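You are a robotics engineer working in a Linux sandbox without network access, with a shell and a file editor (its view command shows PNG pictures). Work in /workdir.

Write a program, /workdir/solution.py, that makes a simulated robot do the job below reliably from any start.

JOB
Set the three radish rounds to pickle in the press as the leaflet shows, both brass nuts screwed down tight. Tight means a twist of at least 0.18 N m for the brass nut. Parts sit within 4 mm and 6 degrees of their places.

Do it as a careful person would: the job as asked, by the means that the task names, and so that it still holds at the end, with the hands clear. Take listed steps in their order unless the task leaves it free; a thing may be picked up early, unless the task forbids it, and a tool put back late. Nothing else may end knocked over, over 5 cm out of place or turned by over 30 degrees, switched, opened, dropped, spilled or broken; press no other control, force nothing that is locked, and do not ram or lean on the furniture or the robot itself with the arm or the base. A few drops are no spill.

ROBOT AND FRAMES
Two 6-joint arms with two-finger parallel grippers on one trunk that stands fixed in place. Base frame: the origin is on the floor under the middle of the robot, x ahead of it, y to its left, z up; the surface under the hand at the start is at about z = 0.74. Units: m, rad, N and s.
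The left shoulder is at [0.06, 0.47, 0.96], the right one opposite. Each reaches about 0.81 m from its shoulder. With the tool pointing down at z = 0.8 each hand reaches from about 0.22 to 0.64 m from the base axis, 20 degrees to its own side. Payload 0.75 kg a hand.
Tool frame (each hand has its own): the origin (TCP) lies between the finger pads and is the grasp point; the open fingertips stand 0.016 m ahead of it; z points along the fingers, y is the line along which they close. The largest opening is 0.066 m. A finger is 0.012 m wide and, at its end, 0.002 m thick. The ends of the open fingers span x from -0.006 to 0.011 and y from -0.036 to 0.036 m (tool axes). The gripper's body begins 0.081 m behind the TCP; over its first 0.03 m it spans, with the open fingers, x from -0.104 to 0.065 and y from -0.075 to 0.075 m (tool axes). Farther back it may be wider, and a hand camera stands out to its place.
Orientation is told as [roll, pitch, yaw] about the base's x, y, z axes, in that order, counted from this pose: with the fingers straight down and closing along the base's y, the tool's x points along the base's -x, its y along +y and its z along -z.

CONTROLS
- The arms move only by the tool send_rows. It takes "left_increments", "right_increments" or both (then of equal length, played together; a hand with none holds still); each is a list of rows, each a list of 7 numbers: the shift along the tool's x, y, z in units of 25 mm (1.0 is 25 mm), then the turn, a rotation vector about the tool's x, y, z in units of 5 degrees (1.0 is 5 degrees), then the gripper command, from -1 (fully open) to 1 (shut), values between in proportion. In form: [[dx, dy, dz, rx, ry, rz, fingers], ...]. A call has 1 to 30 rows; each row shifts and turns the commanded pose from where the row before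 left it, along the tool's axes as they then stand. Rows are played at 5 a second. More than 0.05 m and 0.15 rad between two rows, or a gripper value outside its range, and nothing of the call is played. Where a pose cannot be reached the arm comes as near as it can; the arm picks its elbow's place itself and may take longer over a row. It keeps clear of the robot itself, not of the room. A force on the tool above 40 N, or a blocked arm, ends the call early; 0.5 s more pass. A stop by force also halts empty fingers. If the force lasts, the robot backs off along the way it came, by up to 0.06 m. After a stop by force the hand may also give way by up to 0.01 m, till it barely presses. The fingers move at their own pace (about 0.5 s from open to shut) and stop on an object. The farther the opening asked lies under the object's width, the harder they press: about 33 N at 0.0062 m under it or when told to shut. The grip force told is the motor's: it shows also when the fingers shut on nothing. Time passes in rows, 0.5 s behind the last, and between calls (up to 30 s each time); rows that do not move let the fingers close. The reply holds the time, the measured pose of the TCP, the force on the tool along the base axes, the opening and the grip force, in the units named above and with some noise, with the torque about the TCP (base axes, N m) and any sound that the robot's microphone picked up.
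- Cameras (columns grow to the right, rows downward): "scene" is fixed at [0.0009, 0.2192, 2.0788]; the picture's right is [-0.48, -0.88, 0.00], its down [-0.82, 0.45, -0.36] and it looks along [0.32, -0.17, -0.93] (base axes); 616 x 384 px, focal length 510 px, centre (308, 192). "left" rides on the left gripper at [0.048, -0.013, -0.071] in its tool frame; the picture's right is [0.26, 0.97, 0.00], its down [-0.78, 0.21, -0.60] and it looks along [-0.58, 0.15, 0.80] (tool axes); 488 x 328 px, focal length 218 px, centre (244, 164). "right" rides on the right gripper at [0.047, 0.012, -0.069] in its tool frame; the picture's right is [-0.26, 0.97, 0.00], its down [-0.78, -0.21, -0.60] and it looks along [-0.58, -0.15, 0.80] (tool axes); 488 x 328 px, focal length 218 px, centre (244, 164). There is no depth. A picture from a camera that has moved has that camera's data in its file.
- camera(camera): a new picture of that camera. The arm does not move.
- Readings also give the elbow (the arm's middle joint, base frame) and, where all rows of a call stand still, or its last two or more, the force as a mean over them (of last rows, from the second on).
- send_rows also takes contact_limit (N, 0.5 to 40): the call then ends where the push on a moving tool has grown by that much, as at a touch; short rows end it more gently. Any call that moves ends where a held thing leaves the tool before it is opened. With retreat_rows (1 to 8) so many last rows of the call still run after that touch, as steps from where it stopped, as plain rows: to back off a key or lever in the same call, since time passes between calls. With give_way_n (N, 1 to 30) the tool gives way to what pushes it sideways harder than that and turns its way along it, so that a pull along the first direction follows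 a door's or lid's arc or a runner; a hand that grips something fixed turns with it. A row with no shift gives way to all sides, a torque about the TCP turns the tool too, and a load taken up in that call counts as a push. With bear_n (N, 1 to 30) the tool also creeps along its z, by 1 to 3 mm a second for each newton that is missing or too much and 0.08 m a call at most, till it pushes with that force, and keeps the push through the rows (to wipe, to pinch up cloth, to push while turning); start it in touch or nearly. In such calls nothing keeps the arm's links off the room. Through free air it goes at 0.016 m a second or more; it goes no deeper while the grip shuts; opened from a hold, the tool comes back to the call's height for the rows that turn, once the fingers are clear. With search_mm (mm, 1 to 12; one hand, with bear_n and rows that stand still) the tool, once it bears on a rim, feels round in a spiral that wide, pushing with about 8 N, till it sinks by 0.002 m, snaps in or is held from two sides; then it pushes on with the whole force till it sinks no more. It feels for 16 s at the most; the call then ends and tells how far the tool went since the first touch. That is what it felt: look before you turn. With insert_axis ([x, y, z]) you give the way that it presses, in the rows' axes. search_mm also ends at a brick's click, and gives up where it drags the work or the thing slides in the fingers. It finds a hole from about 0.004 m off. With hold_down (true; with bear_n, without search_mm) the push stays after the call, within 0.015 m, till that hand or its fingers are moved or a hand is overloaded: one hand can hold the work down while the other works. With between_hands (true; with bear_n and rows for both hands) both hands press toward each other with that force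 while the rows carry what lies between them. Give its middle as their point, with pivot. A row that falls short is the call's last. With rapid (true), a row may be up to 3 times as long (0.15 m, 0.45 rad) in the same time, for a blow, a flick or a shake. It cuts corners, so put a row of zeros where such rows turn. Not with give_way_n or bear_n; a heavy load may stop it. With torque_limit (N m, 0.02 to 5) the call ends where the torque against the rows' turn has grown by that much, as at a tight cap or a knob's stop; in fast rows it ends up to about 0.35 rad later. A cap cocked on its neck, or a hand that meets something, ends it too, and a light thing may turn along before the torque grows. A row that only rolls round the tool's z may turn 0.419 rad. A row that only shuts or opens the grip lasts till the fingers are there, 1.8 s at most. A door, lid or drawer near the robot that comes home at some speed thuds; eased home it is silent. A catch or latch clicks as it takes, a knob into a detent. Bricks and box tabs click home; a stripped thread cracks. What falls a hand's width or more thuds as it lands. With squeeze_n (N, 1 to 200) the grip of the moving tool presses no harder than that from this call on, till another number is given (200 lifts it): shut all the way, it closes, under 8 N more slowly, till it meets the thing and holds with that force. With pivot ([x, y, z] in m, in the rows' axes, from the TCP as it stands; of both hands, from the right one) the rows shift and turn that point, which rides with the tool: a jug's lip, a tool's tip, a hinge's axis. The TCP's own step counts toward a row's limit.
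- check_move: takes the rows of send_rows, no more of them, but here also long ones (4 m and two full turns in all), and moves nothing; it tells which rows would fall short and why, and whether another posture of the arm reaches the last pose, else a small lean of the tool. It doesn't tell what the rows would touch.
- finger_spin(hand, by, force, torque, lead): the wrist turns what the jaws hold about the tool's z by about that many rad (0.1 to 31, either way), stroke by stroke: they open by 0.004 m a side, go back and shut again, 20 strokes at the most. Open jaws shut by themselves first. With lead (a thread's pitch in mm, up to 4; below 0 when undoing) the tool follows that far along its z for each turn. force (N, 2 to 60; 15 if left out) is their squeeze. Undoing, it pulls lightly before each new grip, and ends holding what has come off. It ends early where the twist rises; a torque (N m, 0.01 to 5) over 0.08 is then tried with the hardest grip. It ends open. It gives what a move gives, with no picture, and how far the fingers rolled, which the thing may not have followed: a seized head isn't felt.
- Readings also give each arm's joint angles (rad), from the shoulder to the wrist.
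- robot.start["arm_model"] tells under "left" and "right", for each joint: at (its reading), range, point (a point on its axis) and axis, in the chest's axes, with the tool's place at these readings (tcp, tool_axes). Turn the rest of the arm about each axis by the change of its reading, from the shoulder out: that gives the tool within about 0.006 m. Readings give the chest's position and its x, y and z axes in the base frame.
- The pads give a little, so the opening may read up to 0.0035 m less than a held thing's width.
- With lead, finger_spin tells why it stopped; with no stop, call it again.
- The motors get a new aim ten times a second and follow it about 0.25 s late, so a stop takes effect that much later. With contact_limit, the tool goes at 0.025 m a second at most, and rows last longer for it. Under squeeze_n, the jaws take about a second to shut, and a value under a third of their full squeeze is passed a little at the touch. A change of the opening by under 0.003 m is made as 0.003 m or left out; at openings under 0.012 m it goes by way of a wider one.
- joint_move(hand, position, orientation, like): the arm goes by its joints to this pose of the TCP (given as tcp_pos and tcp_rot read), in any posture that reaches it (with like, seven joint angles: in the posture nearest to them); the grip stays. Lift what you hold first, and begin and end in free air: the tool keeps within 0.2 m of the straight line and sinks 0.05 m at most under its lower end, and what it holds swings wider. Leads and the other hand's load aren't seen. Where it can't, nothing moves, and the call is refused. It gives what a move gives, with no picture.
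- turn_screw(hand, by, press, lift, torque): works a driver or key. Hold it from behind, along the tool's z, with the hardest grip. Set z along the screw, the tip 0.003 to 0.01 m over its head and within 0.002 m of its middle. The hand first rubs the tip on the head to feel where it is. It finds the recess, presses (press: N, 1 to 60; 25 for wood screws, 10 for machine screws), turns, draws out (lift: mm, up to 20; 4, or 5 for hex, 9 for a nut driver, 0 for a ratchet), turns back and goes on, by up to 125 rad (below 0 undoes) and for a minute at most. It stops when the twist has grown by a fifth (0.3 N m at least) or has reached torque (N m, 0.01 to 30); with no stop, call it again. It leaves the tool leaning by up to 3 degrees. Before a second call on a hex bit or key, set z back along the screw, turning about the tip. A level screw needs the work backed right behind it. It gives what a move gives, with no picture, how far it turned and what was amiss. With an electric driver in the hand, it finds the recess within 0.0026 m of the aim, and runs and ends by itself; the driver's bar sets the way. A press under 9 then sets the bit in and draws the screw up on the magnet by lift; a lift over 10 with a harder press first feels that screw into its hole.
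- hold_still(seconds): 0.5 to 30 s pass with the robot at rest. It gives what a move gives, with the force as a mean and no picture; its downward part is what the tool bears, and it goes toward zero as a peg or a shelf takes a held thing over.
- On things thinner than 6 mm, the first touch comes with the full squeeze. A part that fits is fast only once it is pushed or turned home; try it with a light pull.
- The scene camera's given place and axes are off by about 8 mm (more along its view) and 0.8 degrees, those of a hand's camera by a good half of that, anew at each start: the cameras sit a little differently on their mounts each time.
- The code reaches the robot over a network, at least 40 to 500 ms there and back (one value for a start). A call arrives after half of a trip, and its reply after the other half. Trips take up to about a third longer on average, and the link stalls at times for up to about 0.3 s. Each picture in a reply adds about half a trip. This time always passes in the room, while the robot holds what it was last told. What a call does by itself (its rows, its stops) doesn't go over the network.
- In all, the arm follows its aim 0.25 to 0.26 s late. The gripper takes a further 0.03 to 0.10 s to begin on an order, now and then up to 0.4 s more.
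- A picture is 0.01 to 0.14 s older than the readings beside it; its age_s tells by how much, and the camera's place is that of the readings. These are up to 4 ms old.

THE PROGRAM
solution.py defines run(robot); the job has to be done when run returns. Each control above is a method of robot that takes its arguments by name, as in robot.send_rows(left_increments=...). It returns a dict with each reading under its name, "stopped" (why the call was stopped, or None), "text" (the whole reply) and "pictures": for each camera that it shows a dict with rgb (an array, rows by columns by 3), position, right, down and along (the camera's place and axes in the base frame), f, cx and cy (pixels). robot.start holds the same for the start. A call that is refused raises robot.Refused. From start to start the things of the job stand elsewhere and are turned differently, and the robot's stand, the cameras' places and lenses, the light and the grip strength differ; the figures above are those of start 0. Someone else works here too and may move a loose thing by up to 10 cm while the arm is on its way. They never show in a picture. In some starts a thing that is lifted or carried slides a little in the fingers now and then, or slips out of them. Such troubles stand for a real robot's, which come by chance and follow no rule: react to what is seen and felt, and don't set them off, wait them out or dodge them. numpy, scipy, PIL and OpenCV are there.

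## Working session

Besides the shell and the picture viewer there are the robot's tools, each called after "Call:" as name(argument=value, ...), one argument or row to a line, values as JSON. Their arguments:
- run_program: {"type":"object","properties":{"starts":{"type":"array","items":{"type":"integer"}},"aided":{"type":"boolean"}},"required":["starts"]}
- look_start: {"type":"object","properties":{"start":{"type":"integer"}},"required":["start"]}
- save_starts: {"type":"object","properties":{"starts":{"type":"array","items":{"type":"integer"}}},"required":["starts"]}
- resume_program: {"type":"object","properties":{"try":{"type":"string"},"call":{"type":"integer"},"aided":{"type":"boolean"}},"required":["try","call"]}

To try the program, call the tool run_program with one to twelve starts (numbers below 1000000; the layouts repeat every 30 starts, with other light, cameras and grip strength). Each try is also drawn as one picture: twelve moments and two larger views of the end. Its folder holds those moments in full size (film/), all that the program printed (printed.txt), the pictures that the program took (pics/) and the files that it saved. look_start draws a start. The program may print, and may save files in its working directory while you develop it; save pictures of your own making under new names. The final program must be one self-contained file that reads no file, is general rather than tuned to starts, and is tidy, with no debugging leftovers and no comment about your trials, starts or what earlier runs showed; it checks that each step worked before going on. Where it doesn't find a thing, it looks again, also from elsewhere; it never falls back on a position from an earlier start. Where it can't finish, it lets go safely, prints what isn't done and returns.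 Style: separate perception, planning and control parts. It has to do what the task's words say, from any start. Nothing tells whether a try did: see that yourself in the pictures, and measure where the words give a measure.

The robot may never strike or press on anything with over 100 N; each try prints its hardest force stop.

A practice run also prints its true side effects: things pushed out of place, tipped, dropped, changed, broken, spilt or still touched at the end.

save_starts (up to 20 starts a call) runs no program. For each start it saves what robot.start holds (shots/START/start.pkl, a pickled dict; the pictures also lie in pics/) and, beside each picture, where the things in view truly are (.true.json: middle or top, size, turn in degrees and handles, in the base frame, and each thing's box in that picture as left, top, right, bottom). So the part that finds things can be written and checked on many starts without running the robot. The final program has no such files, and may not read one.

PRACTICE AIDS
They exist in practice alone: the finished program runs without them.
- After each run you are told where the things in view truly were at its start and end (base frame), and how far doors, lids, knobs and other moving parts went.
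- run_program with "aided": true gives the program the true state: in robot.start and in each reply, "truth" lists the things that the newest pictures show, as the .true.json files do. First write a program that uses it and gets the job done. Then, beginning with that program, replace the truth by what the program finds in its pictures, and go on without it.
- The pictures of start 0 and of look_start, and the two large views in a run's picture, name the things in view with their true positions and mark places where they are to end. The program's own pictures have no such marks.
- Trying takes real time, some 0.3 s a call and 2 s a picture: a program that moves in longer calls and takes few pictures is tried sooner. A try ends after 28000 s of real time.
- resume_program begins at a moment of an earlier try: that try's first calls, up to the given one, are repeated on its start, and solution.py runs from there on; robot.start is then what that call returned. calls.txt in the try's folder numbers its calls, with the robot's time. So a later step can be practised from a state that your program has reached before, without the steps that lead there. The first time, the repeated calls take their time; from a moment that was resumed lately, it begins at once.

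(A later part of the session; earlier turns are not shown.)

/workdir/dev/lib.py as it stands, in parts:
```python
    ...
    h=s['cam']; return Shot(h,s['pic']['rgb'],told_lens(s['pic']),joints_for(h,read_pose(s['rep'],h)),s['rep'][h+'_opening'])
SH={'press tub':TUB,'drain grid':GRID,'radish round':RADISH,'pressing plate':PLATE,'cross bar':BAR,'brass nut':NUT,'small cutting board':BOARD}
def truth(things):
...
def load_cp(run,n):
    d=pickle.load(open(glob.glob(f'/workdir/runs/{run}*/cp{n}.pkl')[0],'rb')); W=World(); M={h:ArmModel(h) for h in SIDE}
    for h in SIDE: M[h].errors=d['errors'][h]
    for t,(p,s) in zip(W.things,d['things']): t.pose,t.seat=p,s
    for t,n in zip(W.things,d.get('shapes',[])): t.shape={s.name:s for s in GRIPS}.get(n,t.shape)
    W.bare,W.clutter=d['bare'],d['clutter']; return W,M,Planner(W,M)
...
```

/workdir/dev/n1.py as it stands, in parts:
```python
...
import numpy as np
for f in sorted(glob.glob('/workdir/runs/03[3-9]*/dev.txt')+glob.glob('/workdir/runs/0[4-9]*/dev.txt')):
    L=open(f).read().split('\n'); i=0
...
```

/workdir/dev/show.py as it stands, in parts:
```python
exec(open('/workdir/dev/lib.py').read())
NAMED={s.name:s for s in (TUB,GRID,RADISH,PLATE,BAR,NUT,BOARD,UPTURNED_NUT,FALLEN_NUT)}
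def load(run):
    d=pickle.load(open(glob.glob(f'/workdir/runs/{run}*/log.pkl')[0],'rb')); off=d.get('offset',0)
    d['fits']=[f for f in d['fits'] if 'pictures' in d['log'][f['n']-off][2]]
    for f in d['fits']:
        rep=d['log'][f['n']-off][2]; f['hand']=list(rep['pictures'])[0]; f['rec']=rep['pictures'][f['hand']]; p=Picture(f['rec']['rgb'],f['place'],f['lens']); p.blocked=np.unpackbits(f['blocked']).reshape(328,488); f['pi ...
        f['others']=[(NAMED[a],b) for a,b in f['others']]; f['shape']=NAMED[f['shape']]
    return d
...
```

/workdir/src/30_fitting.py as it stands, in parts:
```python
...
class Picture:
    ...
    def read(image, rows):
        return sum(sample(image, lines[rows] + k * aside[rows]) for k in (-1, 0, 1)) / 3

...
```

```bash
cd /workdir && cat > dev/b2.py <<'E'
exec(open('/workdir/dev/lib.py').read())
import re
for run in sys.argv[1:]:
  for D in sorted(glob.glob(f'/workdir/runs/{run}*')):
    d=pickle.load(open(D+'/log.pkl','rb')); L=open(D+'/dev.txt').read().split('\n')
    print(D)
    for l in L:
        m=re.match(r'\[(\d+) \d+s\]\s+holes (.*)',l)
        if not m: continue
        n=int(m.group(1)); tr=d['log'][n-d.get('offset',0)][2]['truth']
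        tub=[t for t in tr if t['name']=='press tub']; bar=[t for t in tr if t['name']=='cross bar']
        if tub and bar:
            t,b=tub[0],bar[0]
            print(n,re.sub(r'array|[\[\]()]','',m.group(2)),'|',t['centre'],t['yaw'],b['centre'],b['yaw'],b.get('tilt'),{k:v for k,v in b.items() if k not in('centre','yaw','tilt','name','box','size')} if n%50==0 else '')
E
python dev/b2.py 046_start20 046_start19 045_start17 046_start18; cat src/60_bench.py; sed -n 1,237p src/30_fitting.py
```

```text
/workdir/runs/046_start20
388 -10.5  -1.3 -108. ,   -1.1, 108.4,  -1.1 | [0.467, -0.008, 0.799] -90.0 [0.47, -0.008, 0.862] -90.0 3 
391 -12.2  -1.  -108.1,    0.2, 108.2,   0.7 | [0.467, -0.008, 0.799] -90.0 [0.469, -0.008, 0.861] -90.0 3 
395 -12.4  -1.  -108.1,   -0. , 108.2,  -0.4 | [0.467, -0.008, 0.799] -90.0 [0.47, -0.008, 0.861] -91.0 3 
399 -11.3  -1.7 -108.3,    0.4, 108. ,   1.1 | [0.467, -0.008, 0.799] -90.0 [0.469, -0.008, 0.862] -90.0 3 
404 -14.9   2.6 -106.3,    0.3, 109.6,  -1.7 | [0.467, -0.008, 0.799] -90.0 [0.471, -0.008, 0.86] -91.0 4 
408 -12.6  -1.9 -108.7,    0.2, 107.6,   4.2 | [0.467, -0.008, 0.799] -90.0 [0.468, -0.009, 0.861] -90.0 3 
412 -14.9   1.3 -109.8,    0.2, 106.2,  -2.5 | [0.467, -0.008, 0.799] -90.0 [0.471, -0.008, 0.86] -91.0 3 
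420 -27.  -17.1 -116.7,   13.3, 99.4,  4.4 | [0.461, -0.016, 0.799] -93.0 [0.46, -0.016, 0.846] -93.0 4 
/workdir/runs/046_start19
444 -10.5  -0.2 -106.8,   -0.6, 109.5,  -1.7 | [0.488, 0.004, 0.799] -93.0 [0.49, 0.004, 0.862] 87.0 2 
447 -11.3  -0.1 -108.6,   -0.3, 107.7,  -1.2 | [0.488, 0.004, 0.799] -93.0 [0.49, 0.004, 0.862] 87.0 3 
451 -13.2  -1.2 -108.6,   -0.1, 107.7,   0.4 | [0.488, 0.004, 0.799] -93.0 [0.489, 0.004, 0.86] 87.0 3 
456 -12.8 -14.5 -109.2,    0.4, 107.4,   2.2 | [0.488, 0.004, 0.799] -93.0 [0.488, 0.005, 0.853] 88.0 1 
/workdir/runs/045_start17
471 -11.6  -1.  -108.2,   -0.7, 108.1,   0.2 | [0.503, -0.006, 0.799] -88.0 [0.504, -0.006, 0.861] 92.0 3 
474 -14.5  -1.4 -109. ,    0.3, 107.2,   1.6 | [0.503, -0.006, 0.799] -88.0 [0.504, -0.007, 0.86] 92.0 3 
478 -10.6  -2.4 -105. ,   -0.5, 111.4,   0.3 | [0.503, -0.006, 0.799] -88.0 [0.505, -0.006, 0.862] 92.0 3 
483 -10.2  -9.3 -106.5,   -0.2, 110. ,   2.3 | [0.503, -0.006, 0.799] -88.0 [0.504, -0.007, 0.859] 92.0 0 
/workdir/runs/046_start18
361 -13.1  -7.5 -108.2,    0.2, 108.3,   0.1 | [0.476, -0.012, 0.799] -90.0 [0.476, -0.012, 0.858] -90.0 1 
363 -13.2 -15.7 -109.4,    0.4, 107.2,   0.9 | [0.476, -0.012, 0.799] -90.0 [0.476, -0.012, 0.853] -90.0 0 


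# ======================================================================================
# Control: moving about the table and looking at it
# ======================================================================================

class Bench:
    """Both arms, of which one works at a time, and what the cameras tell of the table."""

    # Swing and lean (degrees) and distance of the views from which an arm is calibrated.
    CALIBRATION_VIEWS = ((90, 45, 0.42), (-60, 45, 0.42), (-80, 15, 0.25), (110, 15, 0.25))
    # Places on a hand's own side, with its swing and lean, from which the table is searched.
    SCAN_VIEWS = ((0.4, 0.3, -30, 0), (0.5, 0.2, -30, 0), (0.6, 0.2, -90, 15),
                  (0.3, 0.1, -30, 0), (0.5, 0.2, 30, 0), (0.4, 0.1, 90, 0))

    def __init__(self, robot):
        self.robot, self.world = robot, World()
        self.arms = {hand: Arm(robot, hand) for hand in SIDE}
        self.models = {hand: arm.model for hand, arm in self.arms.items()}
        self.parked, self.correction = set(), np.eye(4)

    def travel(self, arm, goal):
        arm.follow(route(arm.model, Terrain(self.world, arm.load), moving_points(arm), arm.tool,
                         within_reach(arm.model, goal), 0.025 if arm.load else 0.04))

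    def park(self, *hands):
        for hand in sorted(set(hands) - self.parked):
            if self.world.clutter is not None:
                self.travel(self.arms[hand], park_pose(hand))
            self.arms[hand].jump(park_pose(hand))
            self.parked.add(hand)

    def use(self, hand):
        self.park(*(other for other in SIDE if other != hand))
        self.parked.discard(hand)
        return self.arms[hand]

    def overview(self):
        self.park(*SIDE)
        return self.robot.camera(camera="scene")["pictures"]["scene"]

    def _calibrate(self, swung):
        """One round of views; tells whether they showed enough, with the tub standing still."""
        world, record = self.world, self.overview()
        world.tub.pose = None
        world.search([scene_picture(record)], [world.tub])
        self.scan([world.tub])
        if world.tub.pose is None:
            return False
        calibration = Calibration(self.models, world.tub.pose)
        for hand in SIDE:
            arm, shots = self.use(hand), []
            for swing, lean, distance in self.CALIBRATION_VIEWS:
                shots.append(self.glance(arm, world.tub.position + 0.04 * UP, swing + swung, lean, distance))
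            if not calibration.add_fingers(shots) or sum(calibration.add(shot, TUB, 0.55) for shot in shots) < 3:
                return False
        self.correction, later = (scene_correction(r, world.tub.pose, calibration.tub)
                                  for r in (record, self.overview()))
        world.place(world.tub, calibration.tub)
        return np.abs(apply((later - self.correction) @ calibration.tub, TUB.corners))[:, :2].max() < 0.005

    def calibrate(self):
        if not any(self._calibrate(swung) for swung in (0, -15, 15, -30)):
            raise Setback("the cameras do not show the tub well enough")

    def glance(self, arm, point, swing, lean, distance):
        """A shot of a point from well above all that stands on the table."""
        view = view_pose(arm.hand, point, *np.radians([swing, lean]), distance)
        arm.follow(joint_path(arm.true_joints, joints_for(arm.hand, within_reach(arm.model, view)), 0.04))
        return arm.shoot()

    def scan(self, wanted):
        """Search with the hands' cameras for those things that have no pose yet."""
        if all(thing.pose is not None for thing in wanted):
            return
        pictures = []
        for hand, (ahead, aside, swing, lean) in itertools.product(SIDE, self.SCAN_VIEWS):
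            arm, point = self.use(hand), np.array([ahead, -aside * SIDE[hand], TABLE_Z])
            pictures.append(arm.model.picture(self.glance(arm, point, swing, lean, 0.42)))
        self.park(*SIDE)
        self.world.search(pictures, wanted)

    def survey(self):
        """Find everything that is not yet in the tub afresh."""
        world, picture = self.world, scene_picture(self.overview(), self.correction)
        world.renew(picture)
        self.scan(world.missing())
        world.chart(picture)

    def picture(self, arm, widths=(0.25, 1.0, 2.5)):
        """A picture from the hand; what the hand holds is placed in it."""
        picture = arm.model.picture(arm.shoot())
        if arm.load:
            tool, thing = picture.place @ inverse(arm.model.mount), arm.load
            sighting = fit_in_hand(picture, thing.shape, tool, arm.hold, widths)
            if sighting.support < 0.3:
                raise Setback(f"the {thing.shape.name} has shifted in the fingers")
            thing.pose, arm.hold = sighting.pose, inverse(tool) @ sighting.pose
        return picture

    def locate(self, picture, thing, doubt, trust=0, least=12):
        """Correct the pose of a thing that lies about where it is expected.

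        The pose that it has counts for as much as trust edge points; least of them have to show.
        """
        sighting = fit(picture, thing.shape, thing.pose, doubt, self.world.others(thing))
        if sighting.support < 0.5 or sighting.count < least:
            if thing is not self.world.tub:
                self.world.refute(thing)
            raise Setback(f"the {thing.shape.name} is not where it was")
        self.world.place(thing, blend(sighting.pose, thing.pose, trust / (1 + trust + sighting.count)))

    @staticmethod
    def trust(arm):
        """A broad load hides most of the tub, so what the empty hand saw of it keeps its weight."""
        return 100 if arm.load and arm.load.shape in BROAD else 0

    def look(self, arm, thing, near, focus=np.eye(4)):
        """Find a thing from the place round this tool pose that shows it best; returns the picture."""
        if not self.trust(arm):
            self.world.lay_flat(thing)
        self.travel(arm, vantage(self.world, arm, thing, near, focus))
        picture = self.picture(arm)
        if thing.kind is NUT:
            self.check_side(picture, thing)
        self.locate(picture, thing, resting_doubt(thing.shape, 6, 4), self.trust(arm))
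        return picture

    def check_side(self, picture, nut):
        """A nut that has fallen may lie on any side."""
        shape, sighting = fit_nut(picture, nut.pose, self.world.others(nut))
        turned = shape.symmetry and abs(difference(nut.pose, sighting.pose)[5]) > 0.2
        if sighting.support > 0.6 and (shape is not nut.shape or turned):
            nut.shape, nut.pose = shape, sighting.pose
            raise Setback("the nut does not lie as was thought")

    def inspect(self, arm, thing, near, doubt):
        """Measure, with an empty hand, where a thing lies in the tub; unseen, it counts as loose."""
        world, tub = self.world, self.world.tub
        arm.set_fingers(FULL_OPENING)
        picture = self.look(arm, tub, near, inverse(tub.pose) @ thing.pose)
        if len(telling_edges(picture, thing.shape, thing.pose, world.others(thing))) < 30:
            self.travel(arm, vantage(world, arm, thing, near, np.eye(4)))
            picture = self.picture(arm)
        thing.seat = None
        self.locate(picture, thing, doubt)
        world.put(thing, inverse(tub.pose) @ thing.pose)

    def look_again(self, arm, thing, shift_mm=1.5):
        """Refine a pose that was just found, if enough of the thing shows from here."""
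        picture = self.picture(arm)
        if len(telling_edges(picture, thing.shape, thing.pose, self.world.others(thing))) >= 25:
            doubt = (shift_mm / 1.5) ** 2 * resting_doubt(thing.shape, 1.5, 0.6)
            self.locate(picture, thing, doubt, self.trust(arm), least=0)


# ======================================================================================
# Perception: fitting a shape to the edges in a picture
# ======================================================================================

NEAR = 0.2
Matches = namedtuple("Matches", "index pixel normal worth crease tried")
Sighting = namedtuple("Sighting", "pose support count matches")


def sample(image, pixels):
    pixels = pixels.astype(np.float32)
    return cv2.remap(image, pixels[..., 0], pixels[..., 1], cv2.INTER_LINEAR,
                     borderMode=cv2.BORDER_REPLICATE)


class Picture:
    """A picture with the place and lens of its camera."""

    def __init__(self, rgb, place, lens):
        self.rgb = np.asarray(rgb, np.float32)
        self.place, self.lens = place, np.array(lens, float)
        self.blocked = np.zeros(self.rgb.shape[:2], np.uint8)
        self.blocked[:2], self.blocked[-2:], self.blocked[:, :2], self.blocked[:, -2:] = 1, 1, 1, 1
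        self._logs, self._cues = cv2.split(np.log(self.rgb + 8)), {}

    def cue(self, name):
        if name not in self._cues:
            self._cues[name] = CUES[name](*self._logs)
        return self._cues[name]

    def pixels(self, points):
        """Pixels of points that are given along the camera's axes."""
        return points[..., :2] / np.maximum(points[..., 2:], 0.002) * self.lens[0] + self.lens[1:]

    def project(self, T, points):
        return self.pixels(apply(inverse(self.place) @ T, points))

    def block(self, T, hulls, margin):
        """Leave out the part of the picture that these convex hulls cover."""
        for hull in hulls:
            outline = cv2.convexHull(np.clip(self.project(T, hull), -9000, 9000).astype(np.int32))
            cv2.fillConvexPoly(self.blocked, outline, 1)
            cv2.polylines(self.blocked, [outline], True, 1, 2 * margin)

    def is_clear(self, pixels):
        return sample(self.blocked, pixels.reshape(1, -1, 2)).reshape(pixels.shape[:-1]) == 0


def crossings(shape, origin, targets):
    """Where rays from origin (0) through targets (1) enter and leave each solid."""
    start = (origin - shape.centres) @ shape.axes.T
    pace = ((targets - origin) @ shape.axes.T)[:, None] + 1e-12
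    first, second = (-shape.slabs - start) / pace, (shape.slabs - start) / pace
    return np.minimum(first, second).max(2), np.maximum(first, second).min(2)


def visible_edges(picture, shape, T, others):
    """Indices of the edge points that the picture should show, and which of them are creases.

    A crease has the thing itself on both sides.
    """
    view = inverse(T) @ picture.place
    eye = view[:3, 3]
    sight = unit(eye - shape.point)
    facing, other = (shape.face * sight).sum(1), (shape.other * sight).sum(1)
    creases = (shape.kind == CORNER) & (np.minimum(facing, other) > 0.08)
    seen = np.where(shape.kind <= OUTLINE, facing * other < 0, facing > 0.15) | creases
    depth = (shape.point - eye) @ view[:3, 2]
    seen &= (depth > 0.02) & ((depth < NEAR) | (shape.kind != FINE_MARK))
    index = np.flatnonzero(seen & picture.is_clear(picture.project(T, shape.point)))
    if len(shape.centres) and len(index):
        enter, leave = crossings(shape, eye, shape.point[index] + 0.0005 * shape.face[index])
        hits = (enter < leave) & (leave > 0) & (np.arange(len(shape.centres)) != shape.solid[index, None])
        creases[index] |= hits.any(1) & (shape.kind[index] <= OUTLINE)
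        index = index[~(hits & (enter < 0.99)).any(1)]
    index = index[~creases[index] | (depth[index] < 2 * NEAR)]
    for other_shape, other_pose in others:
        relative = inverse(other_pose) @ T
        enter, leave = crossings(other_shape, apply(relative, eye),
                                 apply(relative, shape.point[index]))
        index = index[~((enter < leave) & (leave > 0) & (enter < 0.97)).any(1)]
    return index, creases[index]


def telling_edges(picture, shape, T, others):
    index, creases = visible_edges(picture, shape, T, others)
    return index[~creases]


def edge_frames(picture, shape, T, index):
    """Pixels of edge points, and the directions in which they lead off the thing."""
    points = shape.point[index]
    pixels = picture.project(T, points)
    along = unit(picture.project(T, points + 1e-4 * shape.tangent[index]) - pixels)
    outward = shape.other[index] + shape.face[index] * (shape.kind[index, None] <= OUTLINE)
    normals = along[:, ::-1] * [-1, 1]
    flip = ((picture.project(T, points + 1e-4 * outward) - pixels) * normals).sum(1) < 0
    return pixels, np.where(flip[:, None], -normals, normals)


def edge_jacobian(picture, T, points, normals):
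    """How far edge points move across their edges (pixels) when T is nudged."""
    relative = inverse(picture.place) @ T
    seen = apply(relative, points)
    depth = np.maximum(seen[:, 2:], 0.002)
    pull = np.c_[normals, -(normals * seen[:, :2]).sum(1, keepdims=True) / depth]
    pull = pull * picture.lens[0] / depth @ relative[:3, :3]
    return np.c_[pull, np.cross(points, pull)]


def smoothed(profiles, sigma):
    return cv2.GaussianBlur(profiles, (int(sigma * 6) | 1, 1), sigma, borderType=cv2.BORDER_REPLICATE)


def edge_profiles(picture, shape, index, pixels, normals, steps):
    """Along a line across each edge point: its cue's strength, plain contrast, and the colours."""
    lines = pixels[:, None] + steps[:, None] * normals[:, None]
    aside = (normals[:, ::-1] * [-1.2, 1.2])[:, None]

    def read(image, rows):
        return sum(sample(image, lines[rows] + k * aside[rows]) for k in (-1, 0, 1)) / 3

    def fall(values):
        return -5 * np.gradient(smoothed(values, 1.6), axis=1)

    ridges, strength = shape.kind[index, None] == RIDGE, np.zeros(lines.shape[:2], np.float32)
    for cue in np.unique(shape.cue[index]):
        rows = shape.cue[index] == cue
        values = read(picture.cue(CUE_NAMES[cue]), rows)
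        strength[rows] = np.where(ridges[rows], 2 * (smoothed(values, 2.5) - smoothed(values, 7)), fall(values))
    colours = read(picture.rgb, slice(None))
    contrast = np.linalg.norm(fall(np.log(colours + 20)), axis=2)
    clear = cv2.dilate(sample(picture.blocked, lines), np.ones((1, 5), np.uint8)) == 0
    return strength * clear, contrast * clear, colours


def peak_merits(strength, least, offsets):
    """Peaks of the profiles, the strong and the near ones first; offsets are in standard deviations."""
    peaks = (strength >= np.roll(strength, 1, 1)) & (strength >= np.roll(strength, -1, 1))
    peaks &= (strength > least) & (np.abs(offsets) <= 2.5)
    return peaks * np.sqrt(np.abs(strength)) * np.exp(-0.25 * offsets ** 2)


def match_edges(picture, shape, T, covariance, others):
    """Look across each visible edge point, as far as the pose is in doubt, for its edge.

    Where glare or shade hides the thing's colour, any sharp edge will do, but is worth less.
    """
    index, creases = visible_edges(picture, shape, T, others)
    if not len(index):
        return Matches(index, np.zeros((0, 2)), np.zeros((0, 2)), np.zeros(0), creases, 0)
    pixels, normals = edge_frames(picture, shape, T, index)
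    J = edge_jacobian(picture, T, shape.point[index], normals)
    doubt = np.clip(np.sqrt(((J @ covariance) * J).sum(1)), 1.0, 12.0)[:, None]
    half = int(5 * doubt.max()) + 10
    steps = np.arange(-half, half + 1) * 0.5
    strength, contrast, colours = edge_profiles(picture, shape, index, pixels, normals, steps)
    merit = peak_merits(strength, 0.07, steps / doubt)
    typical = merit.any(1) & ~creases
    contrast *= creases[:, None] | (strength > -0.07) & (shape.kind[index, None] != RIDGE)
    merit = np.where(typical[:, None], merit, peak_merits(contrast, 0.18, steps / doubt))
    rows = np.flatnonzero(merit.any(1))
    around = (rows[:, None], merit[rows].argmax(1)[:, None] + np.arange(-4, 5))
    # A step lies where the colour changes fastest, a ridge where the cue is strongest.
    colours, strength = colours[around], strength[around]
    jump = colours[:, -2:].mean(1) - colours[:, :2].mean(1)
    change = np.gradient((colours * jump[:, None]).sum(2), axis=1)
    weights = np.where(shape.kind[index[rows], None] == RIDGE, strength, change)
    weights = np.maximum(weights - 0.3 * weights.max(1, keepdims=True), 1e-6)
    offsets = (weights * steps[around[1]]).sum(1) / weights.sum(1)
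    found = pixels[rows] + offsets[:, None] * normals[rows]
    tried = np.where(shape.cue[index] == CUE_NAMES.index("mirror"), 0.5, 1.0)[~creases].sum()
    return Matches(index[rows], found, normals[rows], np.where(typical[rows], 1.0, 0.6), creases[rows], tried)


def misfit(picture, shape, T, matches):
    gaps = picture.project(T, shape.point[matches.index]) - matches.pixel
    return (gaps * matches.normal).sum(1)


def refine(picture, shape, T, prior, covariance, others, doubt):
    """Pull T onto the edges, with a search that narrows from doubt down to a pixel."""
    stiffness = np.linalg.inv(covariance)
    for share in (1.0, 0.6, 0.35, 0.2, 0.1, 0.03, 0.0):
        matches = match_edges(picture, shape, T, doubt * share ** 2, others)
        points = shape.point[matches.index]
        for _ in range(3):
            J = edge_jacobian(picture, T, points, matches.normal)
            gaps = misfit(picture, shape, T, matches)
            scale = 0.6 + 0.7 * share * np.sqrt(((J @ doubt) * J).sum(1)).clip(0, 12)
            weights = matches.worth ** 2 / (scale ** 2 + gaps ** 2)
            information = J.T @ (J * weights[:, None])
            pull = J.T @ (weights * gaps) + stiffness @ difference(prior, T)
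            T = nudged(T, -np.linalg.solve(information + stiffness, pull))
    worth = matches.worth * (np.abs(misfit(picture, shape, T, matches)) < 1.3)
    return Sighting(T, worth[~matches.crease].sum() / max(matches.tried, 1), worth.sum(), matches)


def likely_poses(picture, shape, prior, covariance, others, keep):
    """Among many poses drawn round the prior, those under which most edges show."""
    index = telling_edges(picture, shape, prior, others)
    if len(index) < 8:
        return []
    index = index[::1 + len(index) // 90]
    _, normals = edge_frames(picture, shape, prior, index)
    steps = np.random.default_rng(0).multivariate_normal(np.zeros(6), covariance, 4000) * 1.2
    turns = Rotation.from_rotvec(steps[:, 3:]).as_matrix()
    pixels = picture.project(prior, shape.point[index] @ turns.transpose(0, 2, 1) + steps[:, None, :3])
    scores = np.zeros(pixels.shape[:2])
    for cue, kind in set(zip(shape.cue[index], shape.kind[index] == RIDGE)):
        columns = (shape.cue[index] == cue) & ((shape.kind[index] == RIDGE) == kind)
        image = cv2.GaussianBlur(picture.cue(CUE_NAMES[cue]), (0, 0), 2.5)
        at, across = pixels[:, columns], 4 * normals[columns]
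        inner, outer = sample(image, at - across), sample(image, at + across)
        rise = 4 * (sample(image, at) - (inner + outer) / 2) if kind else inner - outer
        scores[:, columns] = np.clip(rise, -0.1, 0.2)
    totals = (scores * (sample(picture.blocked, pixels) == 0)).sum(1)
    chosen = []
    for k in np.argsort(-totals)[:200]:
        if len(chosen) < keep and all(np.abs(pixels[k] - pixels[j]).mean() > 4 for j in chosen):
            chosen.append(k)
    return [nudged(prior, steps[k]) for k in chosen]


def fit(picture, shape, prior, covariance, others=(), tries=3):
    """The pose near the prior that the picture supports best."""
    sightings = [refine(picture, shape, prior, prior, covariance, others, covariance)]
    for T in likely_poses(picture, shape, prior, covariance, others, tries):
        sightings.append(refine(picture, shape, T, prior, covariance, others, covariance / 6))

    def merit(sighting):
        step = difference(prior, sighting.pose)
        return sighting.count * (0.5 + sighting.support) - step @ np.linalg.solve(covariance, step)

    return max(sightings, key=merit)
```

```bash
cd /workdir && for f in runs/0{39,41,45,46}*/dev.txt; do echo $f; awk '/CARRY bar.*the bar on/{p=1} /holes/{if(p)print; p=0} p&&/fit tub/' $f | cut -c1-150; done; sed -n '/^def vantage/,/^def [a-z_]*(.*$/p' src/4*.py | head -50; grep -n "def resting_doubt" -A8 src/*.py; grep -n "def fit_in_hand" -A22 src/*.py; grep -n "def others" -A8 src/*.py
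```

```text
runs/039_start10/dev.txt
[748 1094s]    fit tub 0.99/105 [-1.1  3.  -0.4] [0.7 0.3 0.3] err [ 6.4 -0.2 -0.8] yaw 0.4 tilt 0.8/0
[750 1096s]    fit tub 0.93/76 [0.9 0.2 0.3] [ 0.  -0.3 -0.2] err [ 6.2  0.4 -0.5] yaw 0.2 tilt 0.7/0
[754 1100s]    fit tub 0.89/69 [ 0.2 -0.2  0.3] [ 0.  -0.2 -0.1] err [ 6.5  0.4 -0.2] yaw 0.1 tilt 0.8/0
[758 1103s]    holes [-10.6  -6.3] [array([-108.5,   -0.4]), array([108.1,  -0.6])]
runs/039_start11/dev.txt
[369 677s]    fit tub 1.02/87 [0.5 2.8 0.4] [0.4 0.  0.2] err [1.6 2.5 0. ] yaw 0.5 tilt 0.4/0
[371 681s]    fit tub 0.94/102 [ 1.1 -0.4  0.2] [ 0.1 -0.2 -0.2] err [2.1 3.4 0.2] yaw 0.3 tilt 0.5/0
[373 683s]    fit tub 0.96/94 [ 0.2 -0.1  0.1] [-0.  -0.1  0.1] err [2.1 3.6 0.3] yaw 0.5 tilt 0.5/0
[379 690s]    holes [-12.   -7.3] [array([-108.1,   -0. ]), array([108.4,  -0.1])]
runs/039_start7/dev.txt
[360 624s]    fit tub 1.03/88 [0.1 4.2 0.7] [ 0.3  0.  -0.1] err [-1.  -4.6  0.3] yaw -0.8 tilt 0.3/0
[362 627s]    fit tub 0.99/100 [ 0.5 -0.1  0.5] [ 0.1 -0.1 -0.2] err [-0.8 -4.2  0.8] yaw -0.9 tilt 0.3/0
[363 627s]    fit tub 0.99/100 [0.  0.  0.1] [ 0. -0. -0.] err [-0.8 -4.2  1. ] yaw -0.9 tilt 0.4/0
[368 633s]    holes [-15.7 -11.6] [array([-108.8,    0.8]), array([107.7,   0.4])]
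runs/039_start9/dev.txt
[383 676s]    fit tub 0.97/91 [-1.5  4.1  1.8] [ 0.4  0.6 -0.7] err [-0.6 -0.6  1.5] yaw -0.4 tilt 0.7/0
[385 680s]    fit tub 1.01/76 [-0.3 -0.3  0.1] [0. 0. 0.] err [-0.3 -0.9  1.6] yaw -0.4 tilt 0.7/0
[386 680s]    fit tub 1.01/75 [-0.1 -0.1 -0. ] [-0.  0.  0.] err [-0.2 -1.   1.5] yaw -0.4 tilt 0.8/0
[391 686s]    holes [-12.4  -8.3] [array([108.9,  -0.9]), array([-107.7,   -1.1])]
runs/041_start12/dev.txt
[363 754s]    fit tub 0.95/93 [-1.5  0.5  1. ] [ 0.4  0.1 -0.3] err [4.8 0.5 0.6] yaw 0.9 tilt 0.4/0
[365 758s]    fit tub 0.97/76 [ 0.6 -0.  -0.4] [ 0.  -0.4 -0. ] err [4.9 0.8 0.3] yaw 0.8 tilt 0.5/0
[367 760s]    fit tub 0.98/72 [ 0.  -0.2 -0. ] [-0.  -0.1 -0.1] err [5.1 0.7 0.2] yaw 0.7 tilt 0.5/0
[372 768s]    holes [-13.1  -8.9] [array([-108.2,   -0. ]), array([108.3,  -0.1])]
runs/041_start13/dev.txt
[413 740s]    fit tub 1.00/102 [-0.7  1.1  1. ] [ 0.4 -0.1  0. ] err [-4.9  3.5  0.7] yaw 1.3 tilt 0.4/0
[415 743s]    fit tub 0.91/72 [ 0.9 -0.6 -0.2] [-0.  -0.4 -0.1] err [-4.3  4.   0.5] yaw 1.2 tilt 0.6/0
[419 747s]    fit tub 0.95/74 [ 0.6 -0.2  0.3] [-0.  -0.3 -0. ] err [-4.2  4.3  0.8] yaw 1.2 tilt 0.9/0
[423 752s]    holes [-12.   -7.3] [array([-108.7,   -0.2]), array([107.8,  -0.3])]
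runs/041_start14/dev.txt
[364 706s]    fit tub 1.01/97 [-1.4  2.6  0.4] [ 0.3 -0.3 -0.3] err [ 0.1 -3.4  0. ] yaw -0.2 tilt 0.4/0
[366 710s]    fit tub 0.96/71 [ 0.4 -0.2  0.1] [ 0.   0.1 -0. ] err [ 0.3 -2.9  0.1] yaw -0.2 tilt 0.4/0
[368 712s]    fit tub 0.93/69 [ 0.1 -0.1  0.1] [-0.   0.1 -0. ] err [ 0.4 -2.8  0.2] yaw -0.2 tilt 0.3/0
[372 717s]    holes [-15.6  -9.4] [array([-108.5,    0.8]), array([108. ,   0.8])]
runs/041_start29/dev.txt
runs/045_start15/dev.txt
[385 632s]    fit tub 0.98/97 [-1.1  3.2  0.6] [ 0.3  0.2 -0.2] err [-2.1  1.   0.2] yaw 0.0 tilt 0.4/0
[387 635s]    fit tub 0.94/61 [0.7 0.2 0. ] [-0.  -0.2  0. ] err [-2.4  1.5  0.2] yaw 0.0 tilt 0.3/0
[391 638s]    fit tub 0.96/61 [ 0.2 -0.2  0.1] [-0.  -0.1 -0. ] err [-2.2  1.5  0.3] yaw 0.0 tilt 0.3/0
[395 642s]    holes [-11.6  -7.9] [array([-108.8,   -0.6]), array([107.7,  -0.1])]
runs/045_start16/dev.txt
[402 649s]    fit tub 1.02/108 [-1.9  1.5  0.2] [ 0.1 -0.1 -0. ] err [ -1.6 -10.   -0.2] yaw -0.7 tilt 0.1/0
[404 652s]    fit tub 0.97/97 [0.4 0.3 0.2] [-0.  -0.  -0.1] err [-2.  -9.7 -0. ] yaw -0.8 tilt 0.1/0
[406 653s]    fit tub 0.97/102 [ 0.  -0.7  0.1] [ 0.1 -0.2 -0.3] err [-1.2 -9.8  0.1] yaw -1.0 tilt 0.4/0
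[413 659s]    holes [-13.6  -8.9] [array([-108.8,    0.7]), array([107.8,   0.8])]
runs/045_start17/dev.txt
[459 837s]    fit tub 1.00/107 [0.3 1.8 0.6] [ 0.6 -0.3  0.2] err [-5.6 -2.4  0.2] yaw 0.7 tilt 0.6/0
[461 840s]    fit tub 0.99/75 [ 0.2 -0.3  0.3] [ 0.  -0.4 -0.1] err [-5.2 -2.6  0.5] yaw 0.6 tilt 0.9/0
[465 844s]    fit tub 0.93/92 [-0.1 -0.7  0.5] [ 0.1 -0.1 -0.5] err [-4.4 -2.8  1. ] yaw 0.1 tilt 1.1/0
[471 851s]    holes [-11.6  -1. ] [array([-108.2,   -0.7]), array([108.1,   0.2])]
runs/045_start29/dev.txt
[418 748s]    fit tub 0.99/98 [-0.2 -0.   1.5] [ 0.  -0.5  0.1] err [6.8 1.5 1.1] yaw 0.4 tilt 0.5/0
[420 750s]    fit tub 0.91/67 [-0.5  0.   0.1] [-0.1 -0.   0. ] err [6.6 0.9 1.2] yaw 0.4 tilt 0.6/0
[422 752s]    fit tub 0.93/65 [-0.1  0.2  0.1] [-0.   0.1 -0.1] err [6.4 0.9 1.3] yaw 0.3 tilt 0.5/0
[426 756s]    holes [-14.3 -10.1] [array([-109. ,   -0.1]), array([107.5,  -0.2])]
runs/046_start18/dev.txt
[353 606s]    fit tub 0.92/102 [1.9 4.1 1.3] [ 0.5 -0.6  0.2] err [-4.5  1.   1. ] yaw 0.8 tilt 0.7/0
[355 609s]    fit tub 0.94/79 [-0.6 -0.8  0.1] [ 0.1 -0.2 -0.1] err [-3.6  0.3  1.1] yaw 0.7 tilt 1.0/0
[357 610s]    fit tub 0.90/97 [ 0.1 -0.4  0.2] [ 0.1 -0.  -0.2] err [-3.2  0.4  1.3] yaw 0.5 tilt 1.0/0
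[361 614s]    holes [-13.1  -7.5] [array([-108.2,    0.2]), array([108.3,   0.1])]
runs/046_start19/dev.txt
[433 807s]    fit tub 0.99/110 [-1.7 -0.2  0.4] [-0.1  0.   0.1] err [4.8 5.2 0. ] yaw 0.9 tilt 0.1/0
[435 810s]    fit tub 1.00/67 [-0.4  0.4  0.1] [ 0.2  0.  -0.1] err [4.6 4.8 0.1] yaw 0.8 tilt 0.1/0
[439 813s]    fit tub 1.02/68 [ 0.2 -0.3 -0. ] [ 0.1  0.  -0. ] err [4.9 5.  0.1] yaw 0.8 tilt 0.2/0
[444 819s]    holes [-10.5  -0.2] [array([-106.8,   -0.6]), array([109.5,  -1.7])]
runs/046_start20/dev.txt
[374 609s]    fit tub 1.00/110 [-0.7  1.5  0.8] [0.4 0.3 0. ] err [5.8 2.  0.4] yaw 0.8 tilt 0.5/0
[376 612s]    fit tub 0.96/75 [ 0.6 -0.   0.2] [ 0.1 -0.4 -0.2] err [5.9 2.3 0.6] yaw 0.6 tilt 0.5/0
[380 615s]    fit tub 0.95/103 [ 0.2 -0.6  0.3] [ 0.1 -0.3 -0.4] err [6.6 2.2 0.8] yaw 0.2 tilt 0.7/0
[388 623s]    holes [-10.5  -1.3] [array([-108. ,   -1.1]), array([108.4,  -1.1])]
runs/046_start21/dev.txt
[457 718s]    fit tub 1.00/94 [0.6 1.2 0.3] [ 0.1 -0.6 -0.2] err [ 1.6  3.4 -0. ] yaw 0.5 tilt 0.6/0
[459 721s]    fit tub 1.00/102 [ 0.1 -0.3 -0.5] [-0.2  0.1  0.2] err [ 1.7  3.6 -0.6] yaw 0.6 tilt 0.5/0
[463 724s]    fit tub 0.97/95 [ 0.1  0.2 -0.1] [-0.  0. -0.] err [ 1.5  3.8 -0.7] yaw 0.6 tilt 0.5/0
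[467 729s]    holes [-12.2  -6.7] [array([-107.5,   -0.6]), array([109.1,  -0.1])]
def vantage(world, arm, thing, near, focus):
    """The tool pose, turned like near and not far from it, that tells best where the thing is.

    The focus is the pose, along the thing's axes, that matters the most.
    """
    offsets = np.array(list(itertools.product(*[np.arange(-0.12, 0.13, 0.03)] * 2, (0.02, 0.045, 0.08, 0.13))))
    tools = shifted(near, offsets)
    room = Terrain(world, arm.load).room(raised(tools, -0.015), moving_points(arm))
    usable = (reach_slack(arm.model, tools) > 0.01) & (room >= Terrain.MARGINS[-1])
    picture, shape = arm.blank_picture(), thing.shape
    stiffness = np.linalg.inv(resting_doubt(shape, 6, 4))

    def cost(k):
        picture.place = tools[k] @ arm.model.mount
        others = world.others(thing, arm.load) + ([(arm.load.shape, tools[k] @ arm.hold)] if arm.load else [])
        index = telling_edges(picture, shape, thing.pose, others)
        if len(index) < 20:
            return np.inf
        J = edge_jacobian(picture, thing.pose, shape.point[index],
                          edge_frames(picture, shape, thing.pose, index)[1])
        variance = np.diag(carried(np.linalg.inv(J.T @ J / 9 + stiffness), np.eye(4), focus))
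        doubt = math.sqrt(variance[:2].sum() + bool(shape.symmetry) * variance[5] * 0.1 ** 2)
        return doubt + 0.012 * np.linalg.norm(offsets[k] - 0.035 * UP) + 0.05 / len(index)

    return tools[min(np.flatnonzero(usable), key=cost)] if usable.any() else raised(near, 0.045)


# ======================================================================================
# Planning: how each part can be held, and where it belongs
# ======================================================================================

PINCH = np.array([2.5, 0.0, 8.0]) * MM  # the point of the tool that is put on a grip's spot
# Shut fingers that slide a thing: how far they lean, and how far the hand is swung (degrees).
PRESS_STYLES = [(0, 0), (20, 0), (33, 0), (40, 0), (47, 0),
                *((lean, side * swing) for lean, swing in ((34, 90), (40, 90), (40, 30), (47, 60))
                  for side in (-1, 1))]
LEANS = (-30, -25, -20, -15, -8, 0, 8, 15, 20, 25, 30, 35, 40, 45)


class Grips:
    """Tool poses along a thing's own axes. The fingers always close level."""

    def __init__(self, shape, spots, facings, width, squeeze):
        styles = list(itertools.product(spots, np.radians(facings), np.radians(LEANS)))
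        turns = [tool_turn(facing, lean) for _, facing, lean in styles]
        self.poses = np.array([pose(np.array(spot) * MM - R @ PINCH, R)
                               for (spot, _, _), R in zip(styles, turns)])
        self.spots = np.array([spot for spot, _, _ in styles]) * MM
        self.leans = np.array([lean for _, _, lean in styles])
        self.costs = 0.6 * self.leans ** 2 + 8 * np.linalg.norm(self.spots[:, :2], axis=1)
src/32_survey.py:137:def resting_doubt(shape, shift_mm, turn_deg):
src/32_survey.py-138-    """Covariance of a thing that lies flat. No picture tells the tilt of a round one."""
src/32_survey.py-139-    height, tilt = (1.5, 0.6) if shape.symmetry else (3.0, 0.2)
src/32_survey.py-140-    return spread(np.array([shift_mm, shift_mm, height]), np.array([tilt, tilt, turn_deg]))
src/32_survey.py-141-
src/32_survey.py-142-
src/32_survey.py-143-def fit_in_hand(picture, shape, tool, hold, widths):
src/32_survey.py-144-    """Fit a held thing; a wider search is believed only if it does clearly better."""
src/32_survey.py-145-    doubt = spread(np.array([2.5, 1.0, 3.0]), np.array([1.5, 3.0, 1.5]) if shape.symmetry else 0.1)
src/32_survey.py:143:def fit_in_hand(picture, shape, tool, hold, widths):
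src/32_survey.py-144-    """Fit a held thing; a wider search is believed only if it does clearly better."""
src/32_survey.py-145-    doubt = spread(np.array([2.5, 1.0, 3.0]), np.array([1.5, 3.0, 1.5]) if shape.symmetry else 0.1)
src/32_survey.py-146-    doubt, best = carried(doubt, tool, tool @ hold), None
src/32_survey.py-147-    for width in widths:
src/32_survey.py-148-        sighting = fit(picture, shape, tool @ hold, width ** 2 * doubt)
src/32_survey.py-149-        if best is None or sighting.count > 1.08 * best.count + 3:
src/32_survey.py-150-            best = sighting
src/32_survey.py-151-        if best.support > 0.92:
src/32_survey.py-152-            break
src/32_survey.py-153-    return best
src/32_survey.py-154-
src/32_survey.py-155-
src/32_survey.py-156-def fit_nut(picture, T, others):
src/32_survey.py-157-    """The shape that tells best on which side a nut near T lies, and its sighting; in doubt, upright."""
src/32_survey.py-158-    guesses = [(NUT, 0), (UPTURNED_NUT, 0), *((FALLEN_NUT, k * math.pi / 6) for k in range(12))]
src/32_survey.py-159-    found = [(shape, fit(picture, shape, T @ turn_pose(yaw), resting_doubt(shape, 6, 12), others, tries=2))
src/32_survey.py-160-             for shape, yaw in guesses]
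src/32_survey.py-161-    return max(found, key=lambda pair: pair[1].count * pair[1].support ** 3 * (2.5 if pair[0] is NUT else 1))
src/32_survey.py-162-
src/32_survey.py-163-
src/32_survey.py-164-def evidence(T, found):
src/32_survey.py-165-    """How well the sightings, a list for each picture, bear out that a thing lies at T."""
src/32_survey.py:181:    def others(self, *excluded):
src/32_survey.py-182-        return [(t.shape, t.pose) for t in self.things if t.pose is not None and t not in excluded]
src/32_survey.py-183-
src/32_survey.py-184-    def missing(self):
src/32_survey.py-185-        return [t for t in self.things if t.pose is None and t is not self.board]
src/32_survey.py-186-
src/32_survey.py-187-    def loose_within(self, points, *excluded):
src/32_survey.py-188-        """The parts, not yet in place, that reach into the hull of these points; nearest first."""
src/32_survey.py-189-        def outline(corners):
```

```bash
cd /workdir && python dev/show.py 046_start20 "[374,376,380]" 1.95 && echo ok
```

```text
ok
```

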